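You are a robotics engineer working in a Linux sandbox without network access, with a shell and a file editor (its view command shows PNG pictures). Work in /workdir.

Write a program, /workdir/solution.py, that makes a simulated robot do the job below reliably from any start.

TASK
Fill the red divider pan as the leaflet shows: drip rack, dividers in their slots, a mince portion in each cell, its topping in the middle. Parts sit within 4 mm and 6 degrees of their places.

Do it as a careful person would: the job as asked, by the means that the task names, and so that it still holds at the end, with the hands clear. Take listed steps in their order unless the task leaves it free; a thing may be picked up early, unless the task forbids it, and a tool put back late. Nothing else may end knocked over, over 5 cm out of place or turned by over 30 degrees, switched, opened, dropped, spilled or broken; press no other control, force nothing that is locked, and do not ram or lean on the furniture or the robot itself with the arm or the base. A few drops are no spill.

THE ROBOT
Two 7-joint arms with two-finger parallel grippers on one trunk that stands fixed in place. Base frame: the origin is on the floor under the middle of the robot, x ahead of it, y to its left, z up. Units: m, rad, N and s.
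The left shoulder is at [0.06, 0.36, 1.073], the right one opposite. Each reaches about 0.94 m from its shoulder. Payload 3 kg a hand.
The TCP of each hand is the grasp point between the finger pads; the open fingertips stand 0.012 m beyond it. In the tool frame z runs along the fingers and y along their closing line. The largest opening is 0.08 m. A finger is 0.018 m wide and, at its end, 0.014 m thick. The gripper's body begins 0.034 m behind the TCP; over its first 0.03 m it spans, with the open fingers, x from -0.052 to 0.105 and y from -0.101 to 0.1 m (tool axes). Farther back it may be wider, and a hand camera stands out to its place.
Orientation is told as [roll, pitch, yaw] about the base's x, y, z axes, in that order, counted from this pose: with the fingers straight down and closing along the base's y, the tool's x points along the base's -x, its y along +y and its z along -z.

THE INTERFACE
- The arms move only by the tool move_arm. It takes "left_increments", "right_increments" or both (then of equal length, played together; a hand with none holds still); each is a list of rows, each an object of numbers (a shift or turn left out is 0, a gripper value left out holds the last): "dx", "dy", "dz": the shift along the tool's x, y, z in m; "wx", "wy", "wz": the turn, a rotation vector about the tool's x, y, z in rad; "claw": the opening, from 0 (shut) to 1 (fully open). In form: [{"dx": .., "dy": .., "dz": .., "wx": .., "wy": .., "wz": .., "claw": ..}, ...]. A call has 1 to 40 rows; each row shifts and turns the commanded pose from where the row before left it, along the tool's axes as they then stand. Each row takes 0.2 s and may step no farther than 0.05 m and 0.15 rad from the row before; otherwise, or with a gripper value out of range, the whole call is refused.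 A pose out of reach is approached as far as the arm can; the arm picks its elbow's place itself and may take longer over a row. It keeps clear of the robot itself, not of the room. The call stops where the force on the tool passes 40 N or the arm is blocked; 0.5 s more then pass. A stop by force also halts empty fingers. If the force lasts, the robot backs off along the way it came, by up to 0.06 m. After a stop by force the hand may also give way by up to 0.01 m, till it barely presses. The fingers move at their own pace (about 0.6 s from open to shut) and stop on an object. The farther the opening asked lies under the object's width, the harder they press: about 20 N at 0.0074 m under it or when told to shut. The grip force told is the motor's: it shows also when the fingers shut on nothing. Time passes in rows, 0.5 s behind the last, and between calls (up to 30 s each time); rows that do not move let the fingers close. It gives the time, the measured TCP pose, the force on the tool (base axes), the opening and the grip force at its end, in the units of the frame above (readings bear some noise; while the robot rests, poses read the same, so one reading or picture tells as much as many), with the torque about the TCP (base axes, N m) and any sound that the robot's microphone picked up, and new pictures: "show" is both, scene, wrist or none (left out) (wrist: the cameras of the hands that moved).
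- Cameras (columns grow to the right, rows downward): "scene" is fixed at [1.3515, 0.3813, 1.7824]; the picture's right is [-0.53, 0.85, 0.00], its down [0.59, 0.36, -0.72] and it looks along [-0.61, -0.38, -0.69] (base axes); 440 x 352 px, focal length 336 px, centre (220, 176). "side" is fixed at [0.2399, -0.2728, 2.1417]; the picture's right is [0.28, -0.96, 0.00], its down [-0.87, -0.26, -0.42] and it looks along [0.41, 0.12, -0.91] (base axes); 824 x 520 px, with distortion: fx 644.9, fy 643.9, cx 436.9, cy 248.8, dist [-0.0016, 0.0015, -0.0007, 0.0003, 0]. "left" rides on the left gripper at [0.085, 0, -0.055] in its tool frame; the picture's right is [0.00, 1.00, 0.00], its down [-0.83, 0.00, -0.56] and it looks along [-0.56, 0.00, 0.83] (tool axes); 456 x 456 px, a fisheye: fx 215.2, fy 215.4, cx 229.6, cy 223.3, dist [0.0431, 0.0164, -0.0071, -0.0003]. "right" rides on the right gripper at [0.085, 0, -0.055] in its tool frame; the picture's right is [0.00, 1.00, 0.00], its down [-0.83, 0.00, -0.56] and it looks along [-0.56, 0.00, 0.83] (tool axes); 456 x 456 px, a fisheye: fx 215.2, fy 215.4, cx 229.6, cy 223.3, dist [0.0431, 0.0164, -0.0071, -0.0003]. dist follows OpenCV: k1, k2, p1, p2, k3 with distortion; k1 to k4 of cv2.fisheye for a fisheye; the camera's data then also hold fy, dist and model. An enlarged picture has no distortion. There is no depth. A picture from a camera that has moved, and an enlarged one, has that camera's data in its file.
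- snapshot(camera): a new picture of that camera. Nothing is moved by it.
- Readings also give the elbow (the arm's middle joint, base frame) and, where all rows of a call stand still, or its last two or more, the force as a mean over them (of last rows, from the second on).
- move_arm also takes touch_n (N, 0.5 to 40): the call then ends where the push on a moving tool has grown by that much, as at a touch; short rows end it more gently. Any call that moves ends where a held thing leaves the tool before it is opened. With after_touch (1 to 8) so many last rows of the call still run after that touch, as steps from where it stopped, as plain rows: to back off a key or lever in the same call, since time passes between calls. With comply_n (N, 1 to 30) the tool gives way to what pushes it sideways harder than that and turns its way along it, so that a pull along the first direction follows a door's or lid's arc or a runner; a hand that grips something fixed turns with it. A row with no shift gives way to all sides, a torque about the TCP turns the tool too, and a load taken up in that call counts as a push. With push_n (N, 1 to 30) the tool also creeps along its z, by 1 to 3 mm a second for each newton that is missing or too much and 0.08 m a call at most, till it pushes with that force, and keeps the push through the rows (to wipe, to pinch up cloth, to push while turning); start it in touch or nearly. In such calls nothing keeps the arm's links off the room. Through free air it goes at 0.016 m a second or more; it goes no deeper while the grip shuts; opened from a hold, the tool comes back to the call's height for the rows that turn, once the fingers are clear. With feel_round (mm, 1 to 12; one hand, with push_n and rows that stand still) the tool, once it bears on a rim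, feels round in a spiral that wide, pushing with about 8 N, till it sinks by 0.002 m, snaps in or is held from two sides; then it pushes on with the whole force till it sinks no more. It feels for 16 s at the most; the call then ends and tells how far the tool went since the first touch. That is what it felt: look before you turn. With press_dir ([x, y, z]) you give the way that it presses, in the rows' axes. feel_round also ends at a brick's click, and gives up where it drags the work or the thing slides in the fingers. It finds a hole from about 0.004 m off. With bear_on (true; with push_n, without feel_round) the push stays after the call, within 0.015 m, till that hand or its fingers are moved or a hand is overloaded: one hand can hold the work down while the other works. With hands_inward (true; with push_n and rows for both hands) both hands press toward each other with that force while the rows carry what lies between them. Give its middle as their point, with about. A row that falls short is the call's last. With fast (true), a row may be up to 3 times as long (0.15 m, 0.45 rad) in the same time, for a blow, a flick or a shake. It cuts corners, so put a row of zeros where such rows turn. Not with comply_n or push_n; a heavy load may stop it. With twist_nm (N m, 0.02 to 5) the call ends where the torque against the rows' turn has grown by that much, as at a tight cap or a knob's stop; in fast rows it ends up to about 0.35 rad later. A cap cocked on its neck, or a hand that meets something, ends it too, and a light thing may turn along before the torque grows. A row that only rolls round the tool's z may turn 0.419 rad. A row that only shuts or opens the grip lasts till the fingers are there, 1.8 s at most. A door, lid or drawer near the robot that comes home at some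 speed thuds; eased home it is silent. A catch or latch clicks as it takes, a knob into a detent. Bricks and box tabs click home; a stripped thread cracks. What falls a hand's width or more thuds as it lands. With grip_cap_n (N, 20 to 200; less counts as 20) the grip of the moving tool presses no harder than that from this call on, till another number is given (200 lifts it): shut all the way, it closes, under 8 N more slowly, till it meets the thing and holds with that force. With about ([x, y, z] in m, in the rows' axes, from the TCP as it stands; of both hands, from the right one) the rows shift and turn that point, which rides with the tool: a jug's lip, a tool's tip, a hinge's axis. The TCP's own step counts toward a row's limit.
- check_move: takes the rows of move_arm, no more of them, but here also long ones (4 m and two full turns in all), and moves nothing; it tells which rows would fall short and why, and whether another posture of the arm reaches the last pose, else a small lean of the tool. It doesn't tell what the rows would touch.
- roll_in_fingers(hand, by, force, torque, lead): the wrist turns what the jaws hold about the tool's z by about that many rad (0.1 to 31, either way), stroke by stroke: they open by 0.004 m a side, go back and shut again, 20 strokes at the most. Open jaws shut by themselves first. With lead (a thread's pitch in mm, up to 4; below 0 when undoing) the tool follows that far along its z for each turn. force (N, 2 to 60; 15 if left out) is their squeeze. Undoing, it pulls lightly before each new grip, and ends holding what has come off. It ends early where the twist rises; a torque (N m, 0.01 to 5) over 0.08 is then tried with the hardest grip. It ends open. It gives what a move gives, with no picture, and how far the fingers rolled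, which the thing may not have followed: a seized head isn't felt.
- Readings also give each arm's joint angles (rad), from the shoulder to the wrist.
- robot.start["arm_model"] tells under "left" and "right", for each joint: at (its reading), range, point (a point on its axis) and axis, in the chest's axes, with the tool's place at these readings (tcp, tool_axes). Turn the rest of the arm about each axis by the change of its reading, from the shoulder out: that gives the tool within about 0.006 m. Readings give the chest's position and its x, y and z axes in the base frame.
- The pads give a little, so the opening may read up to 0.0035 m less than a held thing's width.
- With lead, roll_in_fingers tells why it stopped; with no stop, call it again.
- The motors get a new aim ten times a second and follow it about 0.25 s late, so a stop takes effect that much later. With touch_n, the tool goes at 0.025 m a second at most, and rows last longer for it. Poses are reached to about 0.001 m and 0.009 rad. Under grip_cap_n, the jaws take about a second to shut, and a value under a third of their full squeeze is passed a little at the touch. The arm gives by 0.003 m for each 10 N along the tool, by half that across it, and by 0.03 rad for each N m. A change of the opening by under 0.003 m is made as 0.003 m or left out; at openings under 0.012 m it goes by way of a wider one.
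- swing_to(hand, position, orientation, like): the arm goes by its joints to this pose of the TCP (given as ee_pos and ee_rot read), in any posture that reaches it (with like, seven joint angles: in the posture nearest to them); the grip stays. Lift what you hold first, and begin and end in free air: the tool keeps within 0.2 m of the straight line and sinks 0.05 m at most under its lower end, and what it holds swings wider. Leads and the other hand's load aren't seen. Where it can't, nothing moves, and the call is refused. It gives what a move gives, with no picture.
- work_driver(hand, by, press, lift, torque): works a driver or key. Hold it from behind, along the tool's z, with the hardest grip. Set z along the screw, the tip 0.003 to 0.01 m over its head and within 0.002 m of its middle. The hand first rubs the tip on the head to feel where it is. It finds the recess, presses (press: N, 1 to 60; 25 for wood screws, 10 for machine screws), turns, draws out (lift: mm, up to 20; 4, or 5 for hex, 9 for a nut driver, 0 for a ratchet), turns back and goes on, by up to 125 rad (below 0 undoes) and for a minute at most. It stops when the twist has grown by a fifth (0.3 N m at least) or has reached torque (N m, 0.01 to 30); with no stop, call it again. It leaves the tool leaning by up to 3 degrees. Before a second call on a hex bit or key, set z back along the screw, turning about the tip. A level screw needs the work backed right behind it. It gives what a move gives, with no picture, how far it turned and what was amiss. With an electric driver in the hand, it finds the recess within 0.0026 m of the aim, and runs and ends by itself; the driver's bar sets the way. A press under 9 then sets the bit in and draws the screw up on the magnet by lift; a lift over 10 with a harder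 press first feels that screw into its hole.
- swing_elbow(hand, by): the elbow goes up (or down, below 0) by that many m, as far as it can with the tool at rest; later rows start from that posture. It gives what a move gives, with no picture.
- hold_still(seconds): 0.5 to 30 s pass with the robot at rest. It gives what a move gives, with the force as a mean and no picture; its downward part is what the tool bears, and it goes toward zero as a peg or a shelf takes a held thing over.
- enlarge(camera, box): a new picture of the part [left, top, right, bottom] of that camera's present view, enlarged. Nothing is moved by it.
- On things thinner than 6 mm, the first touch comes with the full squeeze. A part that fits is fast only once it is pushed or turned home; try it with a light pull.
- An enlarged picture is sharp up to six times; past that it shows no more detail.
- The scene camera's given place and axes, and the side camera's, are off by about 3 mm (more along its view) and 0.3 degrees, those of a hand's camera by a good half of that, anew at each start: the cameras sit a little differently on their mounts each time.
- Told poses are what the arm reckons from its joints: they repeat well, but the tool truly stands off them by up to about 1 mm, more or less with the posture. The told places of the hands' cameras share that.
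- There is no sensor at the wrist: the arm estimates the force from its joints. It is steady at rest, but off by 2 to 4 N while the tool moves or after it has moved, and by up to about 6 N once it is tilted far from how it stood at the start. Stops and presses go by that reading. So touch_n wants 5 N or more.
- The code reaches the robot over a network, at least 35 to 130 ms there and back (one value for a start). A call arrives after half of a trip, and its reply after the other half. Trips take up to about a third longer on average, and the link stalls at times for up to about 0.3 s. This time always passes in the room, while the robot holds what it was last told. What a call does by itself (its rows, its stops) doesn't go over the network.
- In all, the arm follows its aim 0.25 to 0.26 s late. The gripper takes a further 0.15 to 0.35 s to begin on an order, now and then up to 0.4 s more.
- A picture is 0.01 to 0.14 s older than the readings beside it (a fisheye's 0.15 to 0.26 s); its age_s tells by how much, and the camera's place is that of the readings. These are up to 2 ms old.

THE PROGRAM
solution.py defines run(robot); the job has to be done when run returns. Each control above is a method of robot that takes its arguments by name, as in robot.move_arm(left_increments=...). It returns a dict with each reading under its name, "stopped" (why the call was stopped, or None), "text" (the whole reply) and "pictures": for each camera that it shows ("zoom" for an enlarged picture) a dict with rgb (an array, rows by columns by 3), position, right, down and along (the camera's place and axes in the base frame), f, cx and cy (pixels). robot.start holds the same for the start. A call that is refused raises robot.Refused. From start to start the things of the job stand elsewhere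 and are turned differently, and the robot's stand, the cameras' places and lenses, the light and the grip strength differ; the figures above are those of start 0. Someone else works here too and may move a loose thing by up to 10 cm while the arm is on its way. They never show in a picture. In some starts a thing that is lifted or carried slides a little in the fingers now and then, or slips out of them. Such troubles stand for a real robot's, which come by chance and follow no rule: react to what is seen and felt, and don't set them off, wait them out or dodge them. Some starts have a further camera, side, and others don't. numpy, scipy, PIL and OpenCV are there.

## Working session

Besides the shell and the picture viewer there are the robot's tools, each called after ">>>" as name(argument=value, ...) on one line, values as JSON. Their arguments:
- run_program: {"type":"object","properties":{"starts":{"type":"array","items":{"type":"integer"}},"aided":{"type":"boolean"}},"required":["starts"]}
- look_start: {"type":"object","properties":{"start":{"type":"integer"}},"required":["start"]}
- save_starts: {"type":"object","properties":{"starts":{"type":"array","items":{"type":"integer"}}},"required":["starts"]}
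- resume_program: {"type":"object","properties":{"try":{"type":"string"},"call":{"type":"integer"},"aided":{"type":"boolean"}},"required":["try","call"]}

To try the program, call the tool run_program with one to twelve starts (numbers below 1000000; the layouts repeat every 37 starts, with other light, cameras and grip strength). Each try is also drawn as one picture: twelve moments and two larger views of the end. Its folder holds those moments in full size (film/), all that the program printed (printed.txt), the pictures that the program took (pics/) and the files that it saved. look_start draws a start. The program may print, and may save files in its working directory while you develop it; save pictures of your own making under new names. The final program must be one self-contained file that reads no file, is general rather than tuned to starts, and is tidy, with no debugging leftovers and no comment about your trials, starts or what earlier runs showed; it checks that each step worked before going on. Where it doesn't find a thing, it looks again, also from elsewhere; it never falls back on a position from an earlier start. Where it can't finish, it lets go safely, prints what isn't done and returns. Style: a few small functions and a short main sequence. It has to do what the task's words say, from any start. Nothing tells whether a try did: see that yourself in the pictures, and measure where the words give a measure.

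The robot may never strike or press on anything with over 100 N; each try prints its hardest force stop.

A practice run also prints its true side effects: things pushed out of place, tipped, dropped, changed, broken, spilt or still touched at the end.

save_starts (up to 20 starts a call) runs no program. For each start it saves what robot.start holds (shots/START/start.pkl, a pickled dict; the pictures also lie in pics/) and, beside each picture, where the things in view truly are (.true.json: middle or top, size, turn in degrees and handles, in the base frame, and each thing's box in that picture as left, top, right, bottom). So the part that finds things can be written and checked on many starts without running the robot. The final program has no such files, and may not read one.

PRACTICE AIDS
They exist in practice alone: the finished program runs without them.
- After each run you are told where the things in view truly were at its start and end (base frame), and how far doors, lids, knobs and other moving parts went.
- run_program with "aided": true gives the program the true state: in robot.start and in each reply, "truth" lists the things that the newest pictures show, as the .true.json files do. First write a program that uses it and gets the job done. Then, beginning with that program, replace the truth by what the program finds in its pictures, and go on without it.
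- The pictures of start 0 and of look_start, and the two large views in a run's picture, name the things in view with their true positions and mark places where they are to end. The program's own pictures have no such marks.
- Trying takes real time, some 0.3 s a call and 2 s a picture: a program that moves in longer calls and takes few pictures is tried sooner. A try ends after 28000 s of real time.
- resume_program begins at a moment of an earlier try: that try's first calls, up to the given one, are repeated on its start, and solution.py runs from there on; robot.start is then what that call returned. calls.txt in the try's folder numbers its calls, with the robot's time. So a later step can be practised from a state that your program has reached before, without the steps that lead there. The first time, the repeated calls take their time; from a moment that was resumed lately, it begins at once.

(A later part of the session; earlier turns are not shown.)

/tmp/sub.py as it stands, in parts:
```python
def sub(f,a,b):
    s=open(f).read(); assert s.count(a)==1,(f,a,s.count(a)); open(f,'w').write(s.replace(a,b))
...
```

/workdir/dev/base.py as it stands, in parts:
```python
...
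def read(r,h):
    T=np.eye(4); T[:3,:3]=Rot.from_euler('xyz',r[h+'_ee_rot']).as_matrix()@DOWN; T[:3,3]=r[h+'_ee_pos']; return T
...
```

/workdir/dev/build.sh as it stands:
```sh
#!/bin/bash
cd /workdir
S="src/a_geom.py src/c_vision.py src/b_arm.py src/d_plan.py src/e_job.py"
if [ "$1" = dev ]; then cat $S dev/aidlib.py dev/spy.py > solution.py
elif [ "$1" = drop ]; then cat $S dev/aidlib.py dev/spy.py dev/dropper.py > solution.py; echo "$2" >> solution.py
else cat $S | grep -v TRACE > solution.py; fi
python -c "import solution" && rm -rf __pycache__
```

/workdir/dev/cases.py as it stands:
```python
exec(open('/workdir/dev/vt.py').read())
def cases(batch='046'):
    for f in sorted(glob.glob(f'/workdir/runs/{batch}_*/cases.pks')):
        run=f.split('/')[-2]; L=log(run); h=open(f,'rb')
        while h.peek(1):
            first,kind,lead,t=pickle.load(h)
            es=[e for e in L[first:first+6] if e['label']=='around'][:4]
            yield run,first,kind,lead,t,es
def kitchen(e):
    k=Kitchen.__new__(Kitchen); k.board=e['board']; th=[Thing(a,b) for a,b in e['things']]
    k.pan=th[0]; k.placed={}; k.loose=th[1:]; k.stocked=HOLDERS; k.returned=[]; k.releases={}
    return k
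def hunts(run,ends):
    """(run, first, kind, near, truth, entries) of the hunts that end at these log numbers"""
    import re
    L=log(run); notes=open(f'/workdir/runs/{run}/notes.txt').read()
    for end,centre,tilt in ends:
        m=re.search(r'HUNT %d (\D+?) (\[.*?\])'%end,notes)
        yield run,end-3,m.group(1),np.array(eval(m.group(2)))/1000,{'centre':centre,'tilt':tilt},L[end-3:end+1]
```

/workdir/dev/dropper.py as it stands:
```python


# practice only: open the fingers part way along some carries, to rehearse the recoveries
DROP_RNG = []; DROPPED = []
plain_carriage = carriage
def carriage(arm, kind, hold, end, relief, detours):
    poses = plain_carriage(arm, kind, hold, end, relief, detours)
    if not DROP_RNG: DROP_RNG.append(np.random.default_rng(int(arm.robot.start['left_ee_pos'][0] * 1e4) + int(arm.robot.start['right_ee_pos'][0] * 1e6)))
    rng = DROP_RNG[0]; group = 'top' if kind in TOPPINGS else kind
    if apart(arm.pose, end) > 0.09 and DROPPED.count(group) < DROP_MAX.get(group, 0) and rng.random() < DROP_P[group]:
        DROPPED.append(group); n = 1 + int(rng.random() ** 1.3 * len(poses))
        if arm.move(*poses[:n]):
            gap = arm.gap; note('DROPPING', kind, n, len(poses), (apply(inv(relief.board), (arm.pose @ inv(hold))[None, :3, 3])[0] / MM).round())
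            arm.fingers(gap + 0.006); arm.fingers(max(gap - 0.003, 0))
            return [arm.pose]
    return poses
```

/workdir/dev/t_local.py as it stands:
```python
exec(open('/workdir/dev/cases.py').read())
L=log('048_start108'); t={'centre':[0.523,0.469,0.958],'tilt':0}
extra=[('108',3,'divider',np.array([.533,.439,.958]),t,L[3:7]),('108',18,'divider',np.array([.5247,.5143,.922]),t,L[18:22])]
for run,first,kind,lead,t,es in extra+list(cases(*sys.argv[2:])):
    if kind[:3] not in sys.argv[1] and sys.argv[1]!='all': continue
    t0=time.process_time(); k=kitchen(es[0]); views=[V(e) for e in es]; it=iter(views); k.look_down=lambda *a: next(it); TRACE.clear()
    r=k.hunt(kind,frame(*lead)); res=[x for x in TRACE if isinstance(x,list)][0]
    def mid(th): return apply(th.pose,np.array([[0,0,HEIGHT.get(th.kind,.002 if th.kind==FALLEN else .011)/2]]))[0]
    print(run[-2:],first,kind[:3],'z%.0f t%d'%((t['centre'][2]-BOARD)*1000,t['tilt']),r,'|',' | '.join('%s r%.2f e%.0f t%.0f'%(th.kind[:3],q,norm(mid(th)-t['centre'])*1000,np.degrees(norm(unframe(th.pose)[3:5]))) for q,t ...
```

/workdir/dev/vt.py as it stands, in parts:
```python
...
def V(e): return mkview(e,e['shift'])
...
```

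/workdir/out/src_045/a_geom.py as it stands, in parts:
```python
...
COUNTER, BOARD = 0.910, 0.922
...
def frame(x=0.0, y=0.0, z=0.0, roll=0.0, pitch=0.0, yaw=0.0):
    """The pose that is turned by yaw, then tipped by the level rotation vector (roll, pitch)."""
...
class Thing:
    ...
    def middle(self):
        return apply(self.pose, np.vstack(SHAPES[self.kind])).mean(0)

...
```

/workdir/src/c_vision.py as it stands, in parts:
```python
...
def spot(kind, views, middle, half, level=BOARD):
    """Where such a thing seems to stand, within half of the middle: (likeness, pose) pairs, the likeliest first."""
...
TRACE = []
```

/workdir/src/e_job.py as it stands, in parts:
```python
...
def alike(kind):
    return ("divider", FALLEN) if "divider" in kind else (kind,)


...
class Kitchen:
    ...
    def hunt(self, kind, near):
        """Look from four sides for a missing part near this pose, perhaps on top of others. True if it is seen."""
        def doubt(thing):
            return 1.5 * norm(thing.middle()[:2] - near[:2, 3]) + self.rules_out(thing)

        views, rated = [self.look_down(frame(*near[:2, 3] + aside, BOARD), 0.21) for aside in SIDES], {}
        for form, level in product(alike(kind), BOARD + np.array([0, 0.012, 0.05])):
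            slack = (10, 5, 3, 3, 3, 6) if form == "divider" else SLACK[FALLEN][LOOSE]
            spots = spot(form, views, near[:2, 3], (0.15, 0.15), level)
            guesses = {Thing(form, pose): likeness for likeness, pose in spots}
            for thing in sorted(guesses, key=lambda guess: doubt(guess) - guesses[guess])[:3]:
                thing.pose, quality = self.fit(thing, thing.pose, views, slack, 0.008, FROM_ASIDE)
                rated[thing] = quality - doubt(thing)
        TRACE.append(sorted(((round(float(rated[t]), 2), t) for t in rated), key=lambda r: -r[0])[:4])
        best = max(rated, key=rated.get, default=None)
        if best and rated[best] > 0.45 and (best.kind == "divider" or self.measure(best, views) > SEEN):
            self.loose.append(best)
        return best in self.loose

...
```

```bash
cd /workdir && cat src/a_geom.py src/b_arm.py src/d_plan.py
```

```text
"""Fill the divider pan as the leaflet shows: rack, dividers, mince, toppings.

Poses are 4x4 matrices in the base frame. A thing's frame lies in the middle of its underside, with y along the
line on which the fingers close. A hand's frame lies in the TCP, with z up the fingers and y along their closing line.
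"""
from collections import namedtuple
from contextlib import suppress
from copy import copy
from functools import lru_cache
from itertools import cycle, product

import cv2
import numpy as np
from numpy.linalg import inv, norm
from scipy.spatial import ConvexHull
from scipy.spatial.transform import Rotation

MM = 0.001
COUNTER, BOARD = 0.910, 0.922
BOARD_HALF = np.array([0.11, 0.42])
HOLDERS = [(-0.042, 0.22), (-0.085, 0.29), (-0.042, 0.355)]  # the dividers' stands on the board
SLOTS = [0.0545, 0.0, -0.0545]  # along the pan
CELLS = [0.0825, 0.0275, -0.0275, -0.0825]  # their middles along the pan
TOPPINGS = ["onion", "green pepper", "egg", "orange pepper"]  # from left to right on the leaflet
FOOD = ["mince", *TOPPINGS]
FALLEN = "fallen divider"


# ---------------------------------------------------------------- poses and shapes

def frame(x=0.0, y=0.0, z=0.0, roll=0.0, pitch=0.0, yaw=0.0):
    """The pose that is turned by yaw, then tipped by the level rotation vector (roll, pitch)."""
    pose = np.eye(4)
    tip, turn = (cv2.Rodrigues(np.array(vector, float))[0] for vector in ((roll, pitch, 0), (0, 0, yaw)))
    pose[:3, :3] = tip @ turn
    pose[:3, 3] = x, y, z
    return pose


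def unframe(pose):
    """The six numbers that frame() makes this pose of."""
    up, turn = pose[:3, 2], pose[:3, :3]
    tip = np.array([-up[1], up[0]]) / np.sinc(np.arccos(np.clip(up[2], -0.999, 1)) / np.pi)
    return np.r_[pose[:3, 3], tip, np.arctan2(turn[1, 0] - turn[0, 1], turn[0, 0] + turn[1, 1])]


def raised(pose, height):
    return frame(z=height) @ pose


def at_least(pose, height):
    """The pose, raised if it lies less than that height above the board."""
    return raised(pose, max(BOARD + height - pose[2, 3], 0))


def apply(pose, points):
    return points @ np.swapaxes(pose[..., :3, :3], -1, -2) + pose[..., None, :3, 3]


def apart(pose, other):
    return norm(pose[:3, 3] - other[:3, 3])


def wrapped(angle, period=2 * np.pi):
    return (angle + period / 2) % period - period / 2


def box(xs, ys, zs):
    """The corners of a box whose limits are given in mm."""
    return np.array(list(product(xs, ys, zs)), float) * MM


def rounded(half_x, half_y, corner, levels):
    """An upright body with rounded corners; levels holds its (height, inset) pairs, all in mm."""
    angle = (np.arange(32) + 0.5) * np.pi / 16
    ring = np.c_[np.cos(angle), np.sin(angle)]
    core = np.sign(ring) * (half_x - corner, half_y - corner)
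    return np.vstack([np.c_[core + ring * (corner - inset), np.full(32, z)] for z, inset in levels]) * MM


def mirrored(*parts):
    return [part * (side, side, 1) for part in parts for side in (1, -1)]


SLICE = [rounded(19.7, 19.7, 19.7, [(0, 0), (10.5, 0)])]
SHAPES = {  # convex parts
    "pan": mirrored(box((53, 56), (-116, 116), (0, 61)), box((-56, 56), (113, 116), (0, 61)),
                    box((-40, 40), (116, 132), (58, 61))),
    "rack": [box((-46.5, 46.5), (-110, 110), (7, 9))] + mirrored(box((-20.5, 20.5), (104, 112), (64, 84))),
    "divider": [np.vstack([box((-50, 50), (-1, 1), (0,)), box((-52, 52), (-1, 1), (49,))])],
    FALLEN: [rounded(52, 24.5, 4, [(0, 0), (2, 0)])],
    "mince": [rounded(45, 23.5, 11, [(0, 3), (1, 1), (3.5, 0), (34, 0), (38, 1.2), (40.6, 3.7), (41.8, 8)])],
    **{name: SLICE for name in TOPPINGS},
}
Grip = namedtuple("Grip", "width tips offsets force")  # tips: the fingertips' height; force: the least that holds it
GRIPS = {"rack": Grip(0.008, 0.065, (0.108, -0.108), None), "divider": Grip(0.002, 0.035, (0,), None),
         FALLEN: Grip(0.049, 0.0005, (0,), None), "mince": Grip(0.047, 0.024, (0,), 3.3),
         **{name: Grip(0.040, 0.002, (0,), 1.5) for name in TOPPINGS}}
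CAMERA = frame(-0.085, 0, 0.055)  # on the hand


def hand_parts(gap):
    """The hand's convex parts: fingers, body, wrist, the box beside it and the camera."""
    y = gap / 2 / MM
    finger = np.vstack([box((-9, 9), (y, y + 14.5), (-12.5,)), box((-10, 10), (y, y + 26), (21,))])
    return mirrored(finger, box((-11, 11), (y + 10, y + 26), (21, 33))) + [
        box((-20, 20), (-104, 104), (32, 105)), box((-45, 45), (-45, 45), (108, 200)),
        box((28, 54), (-13, 13), (44, 80)), box((-108, -72), (-13, 13), (44, 82))]


class Thing:
    def __init__(self, kind, pose):
        self.kind, self.pose = kind, pose

    def parts(self):
        return [apply(self.pose, part) for part in SHAPES[self.kind]]

    def middle(self):
        return apply(self.pose, np.vstack(SHAPES[self.kind])).mean(0)

    def holds(self, point):
        """Whether the point lies within this thing's bounds."""
        local, corners = apply(inv(self.pose), point[None])[0], np.vstack(SHAPES[self.kind])
        return ((corners.min(0) - 0.005 < local) & (local < corners.max(0) + 0.005)).all()


# ---------------------------------------------------------------- the arms

class Arm:
    REACH = 0.715  # from the shoulder to the wrist
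    TWIST = 2.6  # the last joint's travel to either side

    def __init__(self, robot, name, side):
        self.robot, self.name, self.side = robot, name, side
        self.shoulder = np.array([0.06, 0.36 * side, 1.073])
        self.home = frame(0.36, 0.48 * side, 1.2)
        self.reading, self.mount_errors = robot.start, []

    @property
    def pose(self):
        pose = frame(*self.reading[self.name + "_ee_pos"])
        pose[:3, :3] = Rotation.from_euler("xyz", self.reading[self.name + "_ee_rot"]).as_matrix()
        return pose

    @property
    def gap(self):
        return self.reading[self.name + "_finger_gap"]

    @property
    def squeeze(self):
        return self.reading[self.name + "_grasp_force"]

    def span(self, poses):
        """How far the wrist has to be from the shoulder for these poses of the hand."""
        up = poses[..., :3, 2]
        way = poses[..., :3, 3] + 0.207 * up - self.shoulder
        along = (way * up).sum(-1)
        return np.hypot(along, norm(way - along[..., None] * up, axis=-1) - 0.088)

    def twist(self, poses):
        """How far the last joint stands from the middle of its travel."""
        way = poses[..., :3, 3] + 0.207 * poses[..., :3, 2] - self.shoulder
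        yaw = np.arctan2(poses[..., 1, 0] - poses[..., 0, 1], poses[..., 0, 0] + poses[..., 1, 1])
        return wrapped(yaw - np.arctan2(way[..., 1], way[..., 0]) + self.side * np.pi / 4)

    def trespasses(self, poses):
        """Whether the hand in these poses comes too near to the other one at its home."""
        body = poses[..., :2, 3] + 0.1 * poses[..., :2, 2]
        return norm(body - self.home[:2, 3] * (1, -1), axis=-1) < 0.3

    def within_reach(self, pose):
        """The pose, drawn toward the shoulder as far as need be."""
        pose = pose.copy()
        while self.span(pose) > self.REACH:
            way = pose[:2, 3] - self.shoulder[:2]
            pose[:2, 3] -= way / norm(way) * MM
        return pose

    def path(self, goals, step):
        """Short steps from here through the goals that turn the hand the way its last joint allows."""
        poses = [self.pose]
        for goal in map(self.within_reach, goals):
            first, last = unframe(poses[-1]), unframe(goal)
            turn = self.twist(goal) - self.twist(poses[-1])
            way = np.r_[last[:5] - first[:5], turn + wrapped(last[5] - first[5] - turn)]
            count = int(max(norm(way[:3]), norm(way[3:]) * 0.3) / step) + 1
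            poses += [self.within_reach(frame(*(first + way * (index + 1) / count))) for index in range(count)]
        return np.array(poses)

    def send(self, rows, **options):
        """Play rows; False if the arm was stopped or fell short on the way."""
        for first in range(0, len(rows), 40):
            self.reading = self.robot.move_arm(**{self.name + "_increments": rows[first:first + 40]}, **options)
            if self.reading["stopped"] or self.name + " hand out of reach" in self.reading["text"]:
                return False
        return True

    def move(self, *goals, gap=None, step=0.035, **options):
        """Go through the poses in turn; False if the arm was stopped on the way."""
        poses, rows = self.path(goals, step), []
        for change in inv(poses[:-1]) @ poses[1:]:
            numbers = np.r_[change[:3, 3], Rotation.from_matrix(change[:3, :3]).as_rotvec()] * (-1, 1, -1, -1, 1, -1)
            rows.append(dict(zip(("dx", "dy", "dz", "wx", "wy", "wz"), numbers.tolist())))
        if gap is not None:
            rows[0]["claw"] = gap / 0.08
        return self.send(rows, **options)

    def hop(self, pose, height, **options):
        """Go up to that height, across and down to the pose; anew if the shoulder has wound up on the way."""
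        for _ in range(2):
            near = apart(pose, self.pose) < 0.03 and abs(self.twist(pose) - self.twist(self.pose)) < 0.3
            arrived = self.move(*(at_least(end, height) for end in (self.pose, pose) if not near), pose, **options)
            joints, high = self.reading[self.name + "_joint angles"], at_least(self.pose, 0.22)
            if abs(joints[0]) < 1.6:
                break
            self.move(high)
            with suppress(self.robot.Refused):
                self.reading = self.robot.swing_to(
                    hand=self.name, position=high[:3, 3].tolist(), like=[0, 0, 0, joints[3], 0, *joints[5:]],
                    orientation=Rotation.from_matrix(high[:3, :3]).as_euler("xyz").tolist())
        return arrived

    def settle(self, goal, touch):
        """Feel the way to the pose; False if something stays in the way."""
        for _ in range(4):
            before = self.pose
            if self.move(goal, touch_n=touch) or apart(self.pose, goal) < 0.0025:
                return True
            if apart(self.pose, before) < 0.0015:
                break
        return False

    def draw(self, motion):
        """Press down lightly from here, and keep pressing while the hand makes the motion."""
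        self.send([{}] * 3)
        press = dict(push_n=max(self.reading[self.name + "_wrist_force"][2] + 4, 1),
                     press_dir=(self.pose[2, :3] * (1, -1, 1)).tolist())
        self.send([{}] * 10, **press)
        self.move(motion @ self.pose, step=0.0017, **press)
        self.move(raised(self.pose, 0.03))

    def fingers(self, gap, **options):
        self.send([{"claw": float(np.clip(gap / 0.08, 0, 1))}], **options)

    def pinch(self, kind):
        """Shut the fingers on steel, or on food just far enough to bear it."""
        width, force = GRIPS[kind].width, GRIPS[kind].force
        if force is None:
            return self.fingers(0, grip_cap_n=200)
        asked = width - 0.0012 - force / 3300
        for _ in range(5):
            self.fingers(asked, grip_cap_n=20)
            self.reading = self.robot.hold_still(seconds=0.8)
            if self.squeeze > force or self.gap < width - 0.006:
                return
            asked -= min(force + 1.3 - self.squeeze, 4.5) / 3000
            self.fingers(self.gap + 0.005)

    def let_go(self, gap):
        self.fingers(gap)
        self.move(raised(self.pose, 0.012), touch_n=8)
        self.move(raised(self.pose, 0.04))

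    def take_from(self, other, grip):
        """Take over a divider from the other hand; the one that ends empty draws back. False if that is this one."""
        if self.move(grip @ frame(z=0.06), gap=0.024) and self.settle(grip, 8):
            self.pinch("divider")
        empty = other if self.has("divider") and self.gap < 0.005 else self
        empty.fingers(empty.gap + 0.02)
        empty.move(empty.pose @ frame(z=0.06))
        return empty is other

    def has(self, kind):
        return self.squeeze > 0.5 and self.gap > 0.5 * GRIPS[kind].width

    def view(self):
        """The last picture, with the camera's place set right by where the open fingers show."""
        view = View(self.reading["pictures"][self.name], self.pose, self.gap)
        if self.gap > 0.0797 and len(self.mount_errors) < 7:
            self.mount_errors.append(mount_error(view))
        view.eye -= self.pose[:3, :3] @ np.median(self.mount_errors or [np.zeros(3)], 0)
        return view

    def magnify(self, points):
        """The part of the last picture that shows these points, enlarged."""
        pixels = self.view().project(points)
        part = np.clip([*pixels.min(0) - 15, *pixels.max(0) + 15], 0, len(self.view().rgb)).astype(int).tolist()
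        return View(self.robot.enlarge(camera=self.name, box=part)["pictures"]["zoom"], self.pose, self.gap)

    def look(self):
        self.send([{}] * 5, show="wrist")
        return self.view()


# ---------------------------------------------------------------- planning grips

NO_WAY = 100  # the cost of a pose that is out of reach or blocked


def surface(parts):
    """Points all over the undersides and flanks of these parts."""
    points = []
    for part in parts:
        low, high = part[part[:, 2] == part[:, 2].min()], part[part[:, 2] == part[:, 2].max()]
        for share in (0, 0.15, 0.4, 0.7, 1):
            level = low + share * (high - low) if len(part) == 8 else part * (1, 1, share)
            xs, ys = (np.linspace(a, b, int((b - a) / 0.006) + 2) for a, b in zip(level.min(0)[:2], level.max(0)[:2]))
            flank = share > 0 and np.ptp(xs) > 0.023
            points += product(xs[[0, -1]] if flank else xs, ys, level[:1, 2])
    return np.array(points)


@lru_cache
def hand_points(gap):
    return surface(hand_parts(gap))


class Relief:
    """How high things stand on and around the board, on a grid of 1 mm."""
    CORNER, SIZE = np.array([0.3, -0.6]), (900, 1500)

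    def __init__(self, board, things):
        self.board = board
        heights = np.full(self.SIZE, COUNTER, np.float32)
        parts = [apply(board, box((-110, 110), (-420, 420), (0,)))]
        parts += [apply(board @ frame(x, y), box((-8, 8), (-58, 58), (12,))) for x, y in HOLDERS]
        parts += [part for thing in things for part in thing.parts()]
        for part in sorted(parts, key=lambda part: part[:, 2].max()):
            outline = cv2.convexHull(np.column_stack(self.cells(part)[::-1]).astype(np.int32))
            cv2.fillConvexPoly(heights, outline, part[:, 2].max())
        self.grown = np.stack([cv2.dilate(heights, cv2.getStructuringElement(cv2.MORPH_ELLIPSE, (2 * mm + 1,) * 2))
                               for mm in (0, 3, 7)])

    def cells(self, points):
        cells = np.clip(np.rint((points[..., :2] - self.CORNER) / MM), 0, np.subtract(self.SIZE, 1)).astype(int)
        return cells[..., 0], cells[..., 1]

    def overlap(self, points):
        """How far the points would have to rise to be clear of things by 0, by 3 and by 7 mm all round."""
        rows, columns = self.cells(points)
        return np.maximum((self.grown[:, rows, columns] - points[..., 2]).max(-1), 0)

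    def risk(self, points):
        """How deep the points reach behind and beside the board, where other kitchen things stand."""
        local = apply(inv(self.board), points[..., ::5, :])
        outside = np.maximum(local[..., 0] - BOARD_HALF[0], abs(local[..., 1]) - BOARD_HALF[1])
        return np.maximum(np.minimum(2 * (outside - 0.03), 0.2) - local[..., 2], 0).max(-1)


def leanings(tips, offsets=(0,)):
    """Poses of the hand with its fingertips this high, leaning more or less about the closing line."""
    return np.array([frame(0, y, tips + 0.0125 * np.cos(lean) + 0.009 * abs(np.sin(lean)), pitch=lean)
                     for y in offsets for lean in np.radians([0, 10, -10, 20, -20, 30, -30, 40, -40, 50, -50])])


def holds(kind):
    """The ways to hold a thing, as poses of the hand in its frame."""
    return leanings(GRIPS[kind].tips, GRIPS[kind].offsets)[:1 if kind == FALLEN else None]


UPENDED = holds("divider")[1]  # the hold in which a fallen divider ends
BY_END = frame(0.042, 0, 0.0245, pitch=np.pi / 2, yaw=np.pi)  # the other hand's hold on it meanwhile


def turns(kind):
    """The turns under which a thing looks the same."""
    return np.array([frame(yaw=yaw) for yaw in np.radians(range(0, 360, 15 if kind in TOPPINGS else 180))])


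def effort(arms, poses, rise):
    """For each arm, what it costs to come straight down by rise into these poses."""
    above = poses.copy()
    above[..., 2, 3] += rise
    lean, costs = np.arccos(np.clip(poses[..., 2, 2], -1, 1)), []
    flat_view = 40 * np.maximum(0.04 - poses[..., 2, :3] @ CAMERA[:3, 3], 0)
    for arm in arms:
        span, twist = np.maximum(arm.span(poses), arm.span(above)), abs(arm.twist(poses))
        beyond = (span > arm.REACH - 0.003) | (twist > arm.TWIST) | (lean > 0.9) | arm.trespasses(poses)
        costs.append(4 * lean ** 2 + 0.1 * twist ** 2 + 1900 * np.maximum(span - 0.675, 0) ** 2 + NO_WAY * beyond)
    return np.array(costs) + flat_view


def hindrance(poses, gap, relief):
    """What it costs that the hand in these poses comes near to things."""
    points = apply(poses, hand_points(gap))
    touching, close, near = relief.overlap(points)
    return NO_WAY * (touching > 0) + 1000 * touching + 2 * (close > 0) + (near > 0) + 30 * relief.risk(points)


def ways_to_take(arms, kind, pose, relief):
    """For each arm, hold and turn the cost, and for each hold and turn the hand's pose and opening."""
    poses, gaps = pose @ turns(kind) @ holds(kind)[:, None], GRIPS[kind].width + np.array([0.016, 0.007])
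    costs = np.array([hindrance(poses, gap, relief) + price for price, gap in enumerate(gaps)])
    propped = kind == FALLEN and pose[2, 2] < 1
    return effort(arms, poses, 0.035) + costs.min(0) + NO_WAY * propped, poses, gaps[costs.argmin(0)]


def ways_to_put(arms, kind, goal, relief, grips=None):
    """For each arm, hold and turn the cost, and the hand's poses, as low as it can go over the goal."""
    rolls = (0, 0.1, -0.1) if kind == "mince" else (0,)
    places = np.concatenate([goal @ frame(roll=roll) @ turns(kind) for roll in rolls])
    poses = places @ (holds(kind) if grips is None else grips)[:, None]
    points = apply(poses, hand_points(GRIPS[kind].width + 0.008)) - (0, 0, MM)
    _, drop, close = relief.overlap(points)
    poses[..., 2, 3] += drop
    cost = (200 if kind == "mince" else 500) * drop + (close > drop + MM) + 30 * relief.risk(points)
    cost += np.repeat(60 * np.abs(rolls), len(turns(kind)))
    return effort(arms, poses, np.maximum(BOARD + 0.068 - goal[2, 3] - drop, 0.01)) + cost, poses


def onward(arms, kind, goal, relief):
    """For each arm and hold, what it costs to put a thing at the goal. A fallen divider has to be upended first."""
    if kind == FALLEN:
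        return 30 + ways_to_put(arms, "divider", goal, relief, UPENDED[None])[0].min(2)
    return ways_to_put(arms, kind, goal, relief)[0].min(2)


def way_to_slide(arms, thing, motion, relief):
    """Arm and hand pose for pressing on a thing's top, a little behind its middle, and drawing it along; or None."""
    way = (motion @ thing.pose - thing.pose)[:3, 3] @ thing.pose[:3, :3]
    top = thing.pose @ frame(*np.clip(-0.15 * way[:2], -0.008, 0.008), SHAPES[thing.kind][0][:, 2].max())
    poses = frame(*top[:3, 3]) @ turns(TOPPINGS[0]) @ leanings(0)[:, None]
    costs = sum(effort(arms, ends, 0.01) + hindrance(ends, 0, relief) for ends in (poses, motion @ poses))
    best = np.unravel_index(costs.argmin(), costs.shape)
    return (arms[best[0]], poses[best[1:]]) if costs[best] < NO_WAY else None


def free(kind, places, relief, margin):
    """Whether such a thing would lie on the board at these places, and clear of others by that margin (0, 1 or 2)."""
    footprint = np.array(list(product(np.linspace(-1, 1, 13), np.linspace(-1, 1, 9), [1])))
    points = apply(places, footprint * (*SHAPES[kind][0].max(0)[:2] - 0.002, MM))
    on_board = (abs(apply(inv(relief.board), points)[..., :2]) < BOARD_HALF).all((-1, -2))
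    return on_board, relief.overlap(points)[margin] == 0


def stopovers(kind, relief):
    """Free places on the board, those first that lie nearest to both shoulders."""
    places = np.array([relief.board @ frame(x, y, yaw=yaw) for x, y, yaw in product(
        np.arange(-0.08, 0.09, 0.02), np.arange(-0.38, 0.39, 0.02), np.radians(range(0, 180, 30)))])
    places = places[np.logical_and(*free(kind, places, relief, 2))]
    return places[np.argsort(np.hypot(places[:, 0, 3] - 0.06, abs(places[:, 1, 3]) + 0.36))]


def route(arms, kind, pose, goal, relief):
    """The cost of getting a thing to its goal, and the stopover at which it had best be gripped anew, if any."""
    take, put = ways_to_take(arms, kind, pose, relief)[0].min(2), onward(arms, kind, goal, relief)
    routes, least = [((take + put).min(), None)], take.min() + put.min()
    for place in stopovers(kind, relief)[:200:5] if kind in FOOD and take.min() < NO_WAY else ():
        if min(cost for cost, _ in routes) < least + 8:
            break
        first = take + onward(arms, kind, place, relief)
        second = ways_to_take(arms, kind, place, relief)[0].min(2) + put
        routes.append((first.min() + second.min() + 6, place))
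    return min(routes, key=lambda option: option[0])


def best_shift(arms, thing, relief):
    """The slide after which a thing that can't be gripped lies best for a grip; never toward the counter's edge."""
    x, y, z, *_, yaw = unframe(thing.pose)
    lengths = (0.025, 0.045) if thing.kind in FOOD else (0.04, 0.065, 0.09, 0.115)
    options = []
    for angle, length in product(np.radians(range(0, 360, 30)), lengths):
        way = np.array([np.cos(angle), np.sin(angle)]) * length
        stages = ((0.3, max(z + 0.003, BOARD)), (0.6, max(z + 0.003, BOARD)), (1, BOARD))
        places = np.array([frame(*(x, y) + share * way, level, yaw=yaw) for share, level in stages])
        on_board, clear = free(thing.kind, places, relief, 0)
        if way[0] > -MM or x + 1.2 * way[0] > relief.board[0, 3] - BOARD_HALF[0] + 0.025:
            cost = ways_to_take(arms, thing.kind, places[-1], relief)[0].min() + 100 * way[0]
            options.append((cost + 40 * ~on_board[-1] + NO_WAY * (~clear).sum(), frame(*way * 1.2)))
    motions = (motion for _, motion in sorted(options, key=lambda option: option[0]))
    return next((motion for motion in motions if way_to_slide(arms, thing, motion, relief)), np.eye(4))


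def carriage(arm, kind, hold, end, relief, detours):
    """Poses that bring a held thing to above the end, low, and by the detour that crosses the fewest things."""
    load, ways = apply(inv(hold), surface(SHAPES[kind])), []
    for detour in detours:
        poses = arm.path([detour @ end, end], 0.025)
        poses[:, 2, 3] = COUNTER
        points = apply(poses, np.vstack([load, hand_points(round(arm.gap, 3))]))
        heights = COUNTER + np.maximum(relief.overlap(points)[2], relief.risk(points)) + 0.015
        heights[-1] = max(heights[-1], end[2, 3] + 0.008)
        poses[:, 2, 3] = np.maximum.reduce([np.pad(heights, 2, "edge")[k:k + len(heights)] for k in range(5)])
        below = relief.grown[0][relief.cells(points[:, :len(load)])]
        middles = apply(inv(relief.board), (poses @ inv(hold))[:, :3, 3])
        cost = 1 + 8 * (below > BOARD + 0.02).any(1) + 40 * (middles[:, 0] < -BOARD_HALF[0])
        ways.append((cost.sum() + 100 * (arm.span(detour @ end) > arm.REACH), poses))
    return min(ways, key=lambda way: way[0])[1]


ENTRIES = {  # the point (x, z) that a part is tipped about; then the tip, the shift and the height of each stage
    "rack": ((0, 0.008), [(0.35, 0, 0.085), (0.35, 0, 0.024), (0, 0, 0.02)]),
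    "divider": ((0.05, 0), [(0.26, -0.004, 0.064), (0.26, -0.004, 0.042), (0.085, 0.003, 0.042), (0, 0.003, 0.037)]),
}


def way_down(arm, kind, hold, aim, inward, relief):
    """The poses by which a held thing is lowered to the aim, the first of them still clear above it.

    Rack and dividers have little room, so they go in one side first. Mince comes down beside the rack's handle.
    """
    part, beside = aim @ inv(hold), inward @ aim
    if kind in ENTRIES:
        (x, z), stages = ENTRIES[kind]
        ways = np.array([[part @ frame(side * (x + shift), 0, z + height, pitch=side * tip) @ frame(-side * x, 0, -z)
                          for tip, shift, height in stages] for side in (1, -1)]) @ hold
        costs = effort([arm], ways, 0)[0] + hindrance(ways, GRIPS[kind].width, relief)
        return [*ways[costs.sum(1).argmin()], aim]
    clear = max(BOARD + 0.068 - part[2, 3], 0) if kind == "mince" else 0.002
    way = [raised(beside, clear), raised(aim, clear)] if apart(aim, beside) > MM else []
    return [raised(beside, arm.pose[2, 3] - beside[2, 3]), *way, aim]
```

```bash
cd /workdir && cat dev/sub.py && python - <<'EOF'
exec(open('dev/sub.py').read())
sub(J, '''        for form, level in product(alike(kind), BOARD + np.array([0, 0.012, 0.05])):
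''', '''        for form, level in product(alike(kind), (0, 0.012) if "divider" in kind else (0, 0.042, 0.056)):
''')
sub(J, "spots = spot(form, views, near[:2, 3], (0.15, 0.15), level)", "spots = spot(form, views, near[:2, 3], (0.15, 0.15), BOARD + level)")
EOF
cat > dev/t_122.py <<'EOF'
exec(open('/workdir/dev/cases.py').read())
for run,first,kind,lead,t,es in hunts('050_start122',[(52,(.698,.008,.986),0),(60,(.698,.008,.986),0)]):
    k=kitchen(es[0]); views=[V(e) for e in es]; it=iter(views); k.look_down=lambda *a: next(it); TRACE.clear()
    r=k.hunt(kind,frame(*lead)); res=[x for x in TRACE if isinstance(x,list)][0]
    print(kind,r,[(q,th.middle().round(3)) for q,th in res], k.loose[-1].middle().round(3))
EOF
python dev/t_122.py &
(time python dev/t_local.py all) > out/local_after.txt 2>&1; wait; diff <(cut -d'|' -f1,2 out/local_before.txt) <(cut -d'|' -f1,2 out/local_after.txt)
```

```text
def sub(f,a,b):
    s=open(f).read(); assert s.count(a)==1,(f,a,s.count(a)); open(f,'w').write(s.replace(a,b))
A,B,C,D,J=('/workdir/src/%s.py'%n for n in ('a_geom','b_arm','c_vision','d_plan','e_job'))
egg True [(0.95, array([0.7 , 0.01, 0.99])), (0.09, array([0.68, 0.01, 0.94])), (-0.03, array([0.65, 0.15, 0.99])), (-0.08, array([ 0.81, -0.1 ,  0.92]))] [0.7  0.01 0.99]
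egg True [(0.96, array([0.7 , 0.01, 0.99])), (0.13, array([0.67, 0.01, 0.94])), (-0.04, array([ 0.64, -0.14,  0.98])), (-0.09, array([0.67, 0.14, 0.98]))] [0.7  0.01 0.99]
7c7
< 60 30 min z36 t90 False | min r0.10 e128 t6 
---
> 60 30 min z36 t90 False | min r0.36 e31 t3 
12c12
< 61 25 min z21 t0 True | min r0.76 e2 t4 
---
> 61 25 min z21 t0 True | min r0.77 e2 t4 
14c14
< 61 35 min z21 t0 True | min r0.84 e2 t2 
---
> 61 35 min z21 t0 True | min r0.84 e2 t0 
18,20c18,20
< 62 30 min z23 t90 True | min r0.62 e3 t1 
< 62 35 min z21 t0 True | min r0.88 e1 t0 
< 62 40 min z21 t0 True | min r0.78 e0 t1 
---
> 62 30 min z23 t90 True | min r0.62 e3 t9 
> 62 35 min z21 t0 True | min r0.87 e1 t0 
> 62 40 min z21 t0 True | min r0.77 e0 t1 
24c24
< 63 25 min z23 t90 True | min r0.67 e4 t8 
---
> 63 25 min z23 t90 True | min r0.68 e4 t1 
27c27
< 64 15 div z-2 t111 True | fal r0.75 e99 t2 
---
> 64 15 div z-2 t111 True | fal r0.68 e1 t22 
37,38c37,38
< 66 20 div z1 t90 True | fal r0.90 e1 t1 
< 66 25 min z21 t0 False | min r0.32 e56 t24 
---
> 66 20 div z1 t90 True | fal r0.90 e1 t0 
> 66 25 min z21 t0 False | min r0.36 e35 t32 
40c40
< 67 15 div z17 t81 True | fal r0.74 e0 t11 
---
> 67 15 div z17 t81 True | fal r0.73 e0 t11 
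45,47c45,47
< real	5m16.993s
< user	5m16.383s
< sys	0m0.640s
---
> real	3m52.407s
> user	3m50.111s
> sys	0m1.734s
```

```bash
cd /workdir && dev/build.sh && awk 'length>120' solution.py | wc -l && wc -l solution.py && grep -n "TRACE\|truth\|open(" solution.py; python -m pyflakes solution.py 2>&1 | head; mkdir -p out/src_051 && cp src/*.py out/src_051/ && cp solution.py out/solution_051.py
```

```text
0
1274 solution.py
python3.13: No module named pyflakes
```

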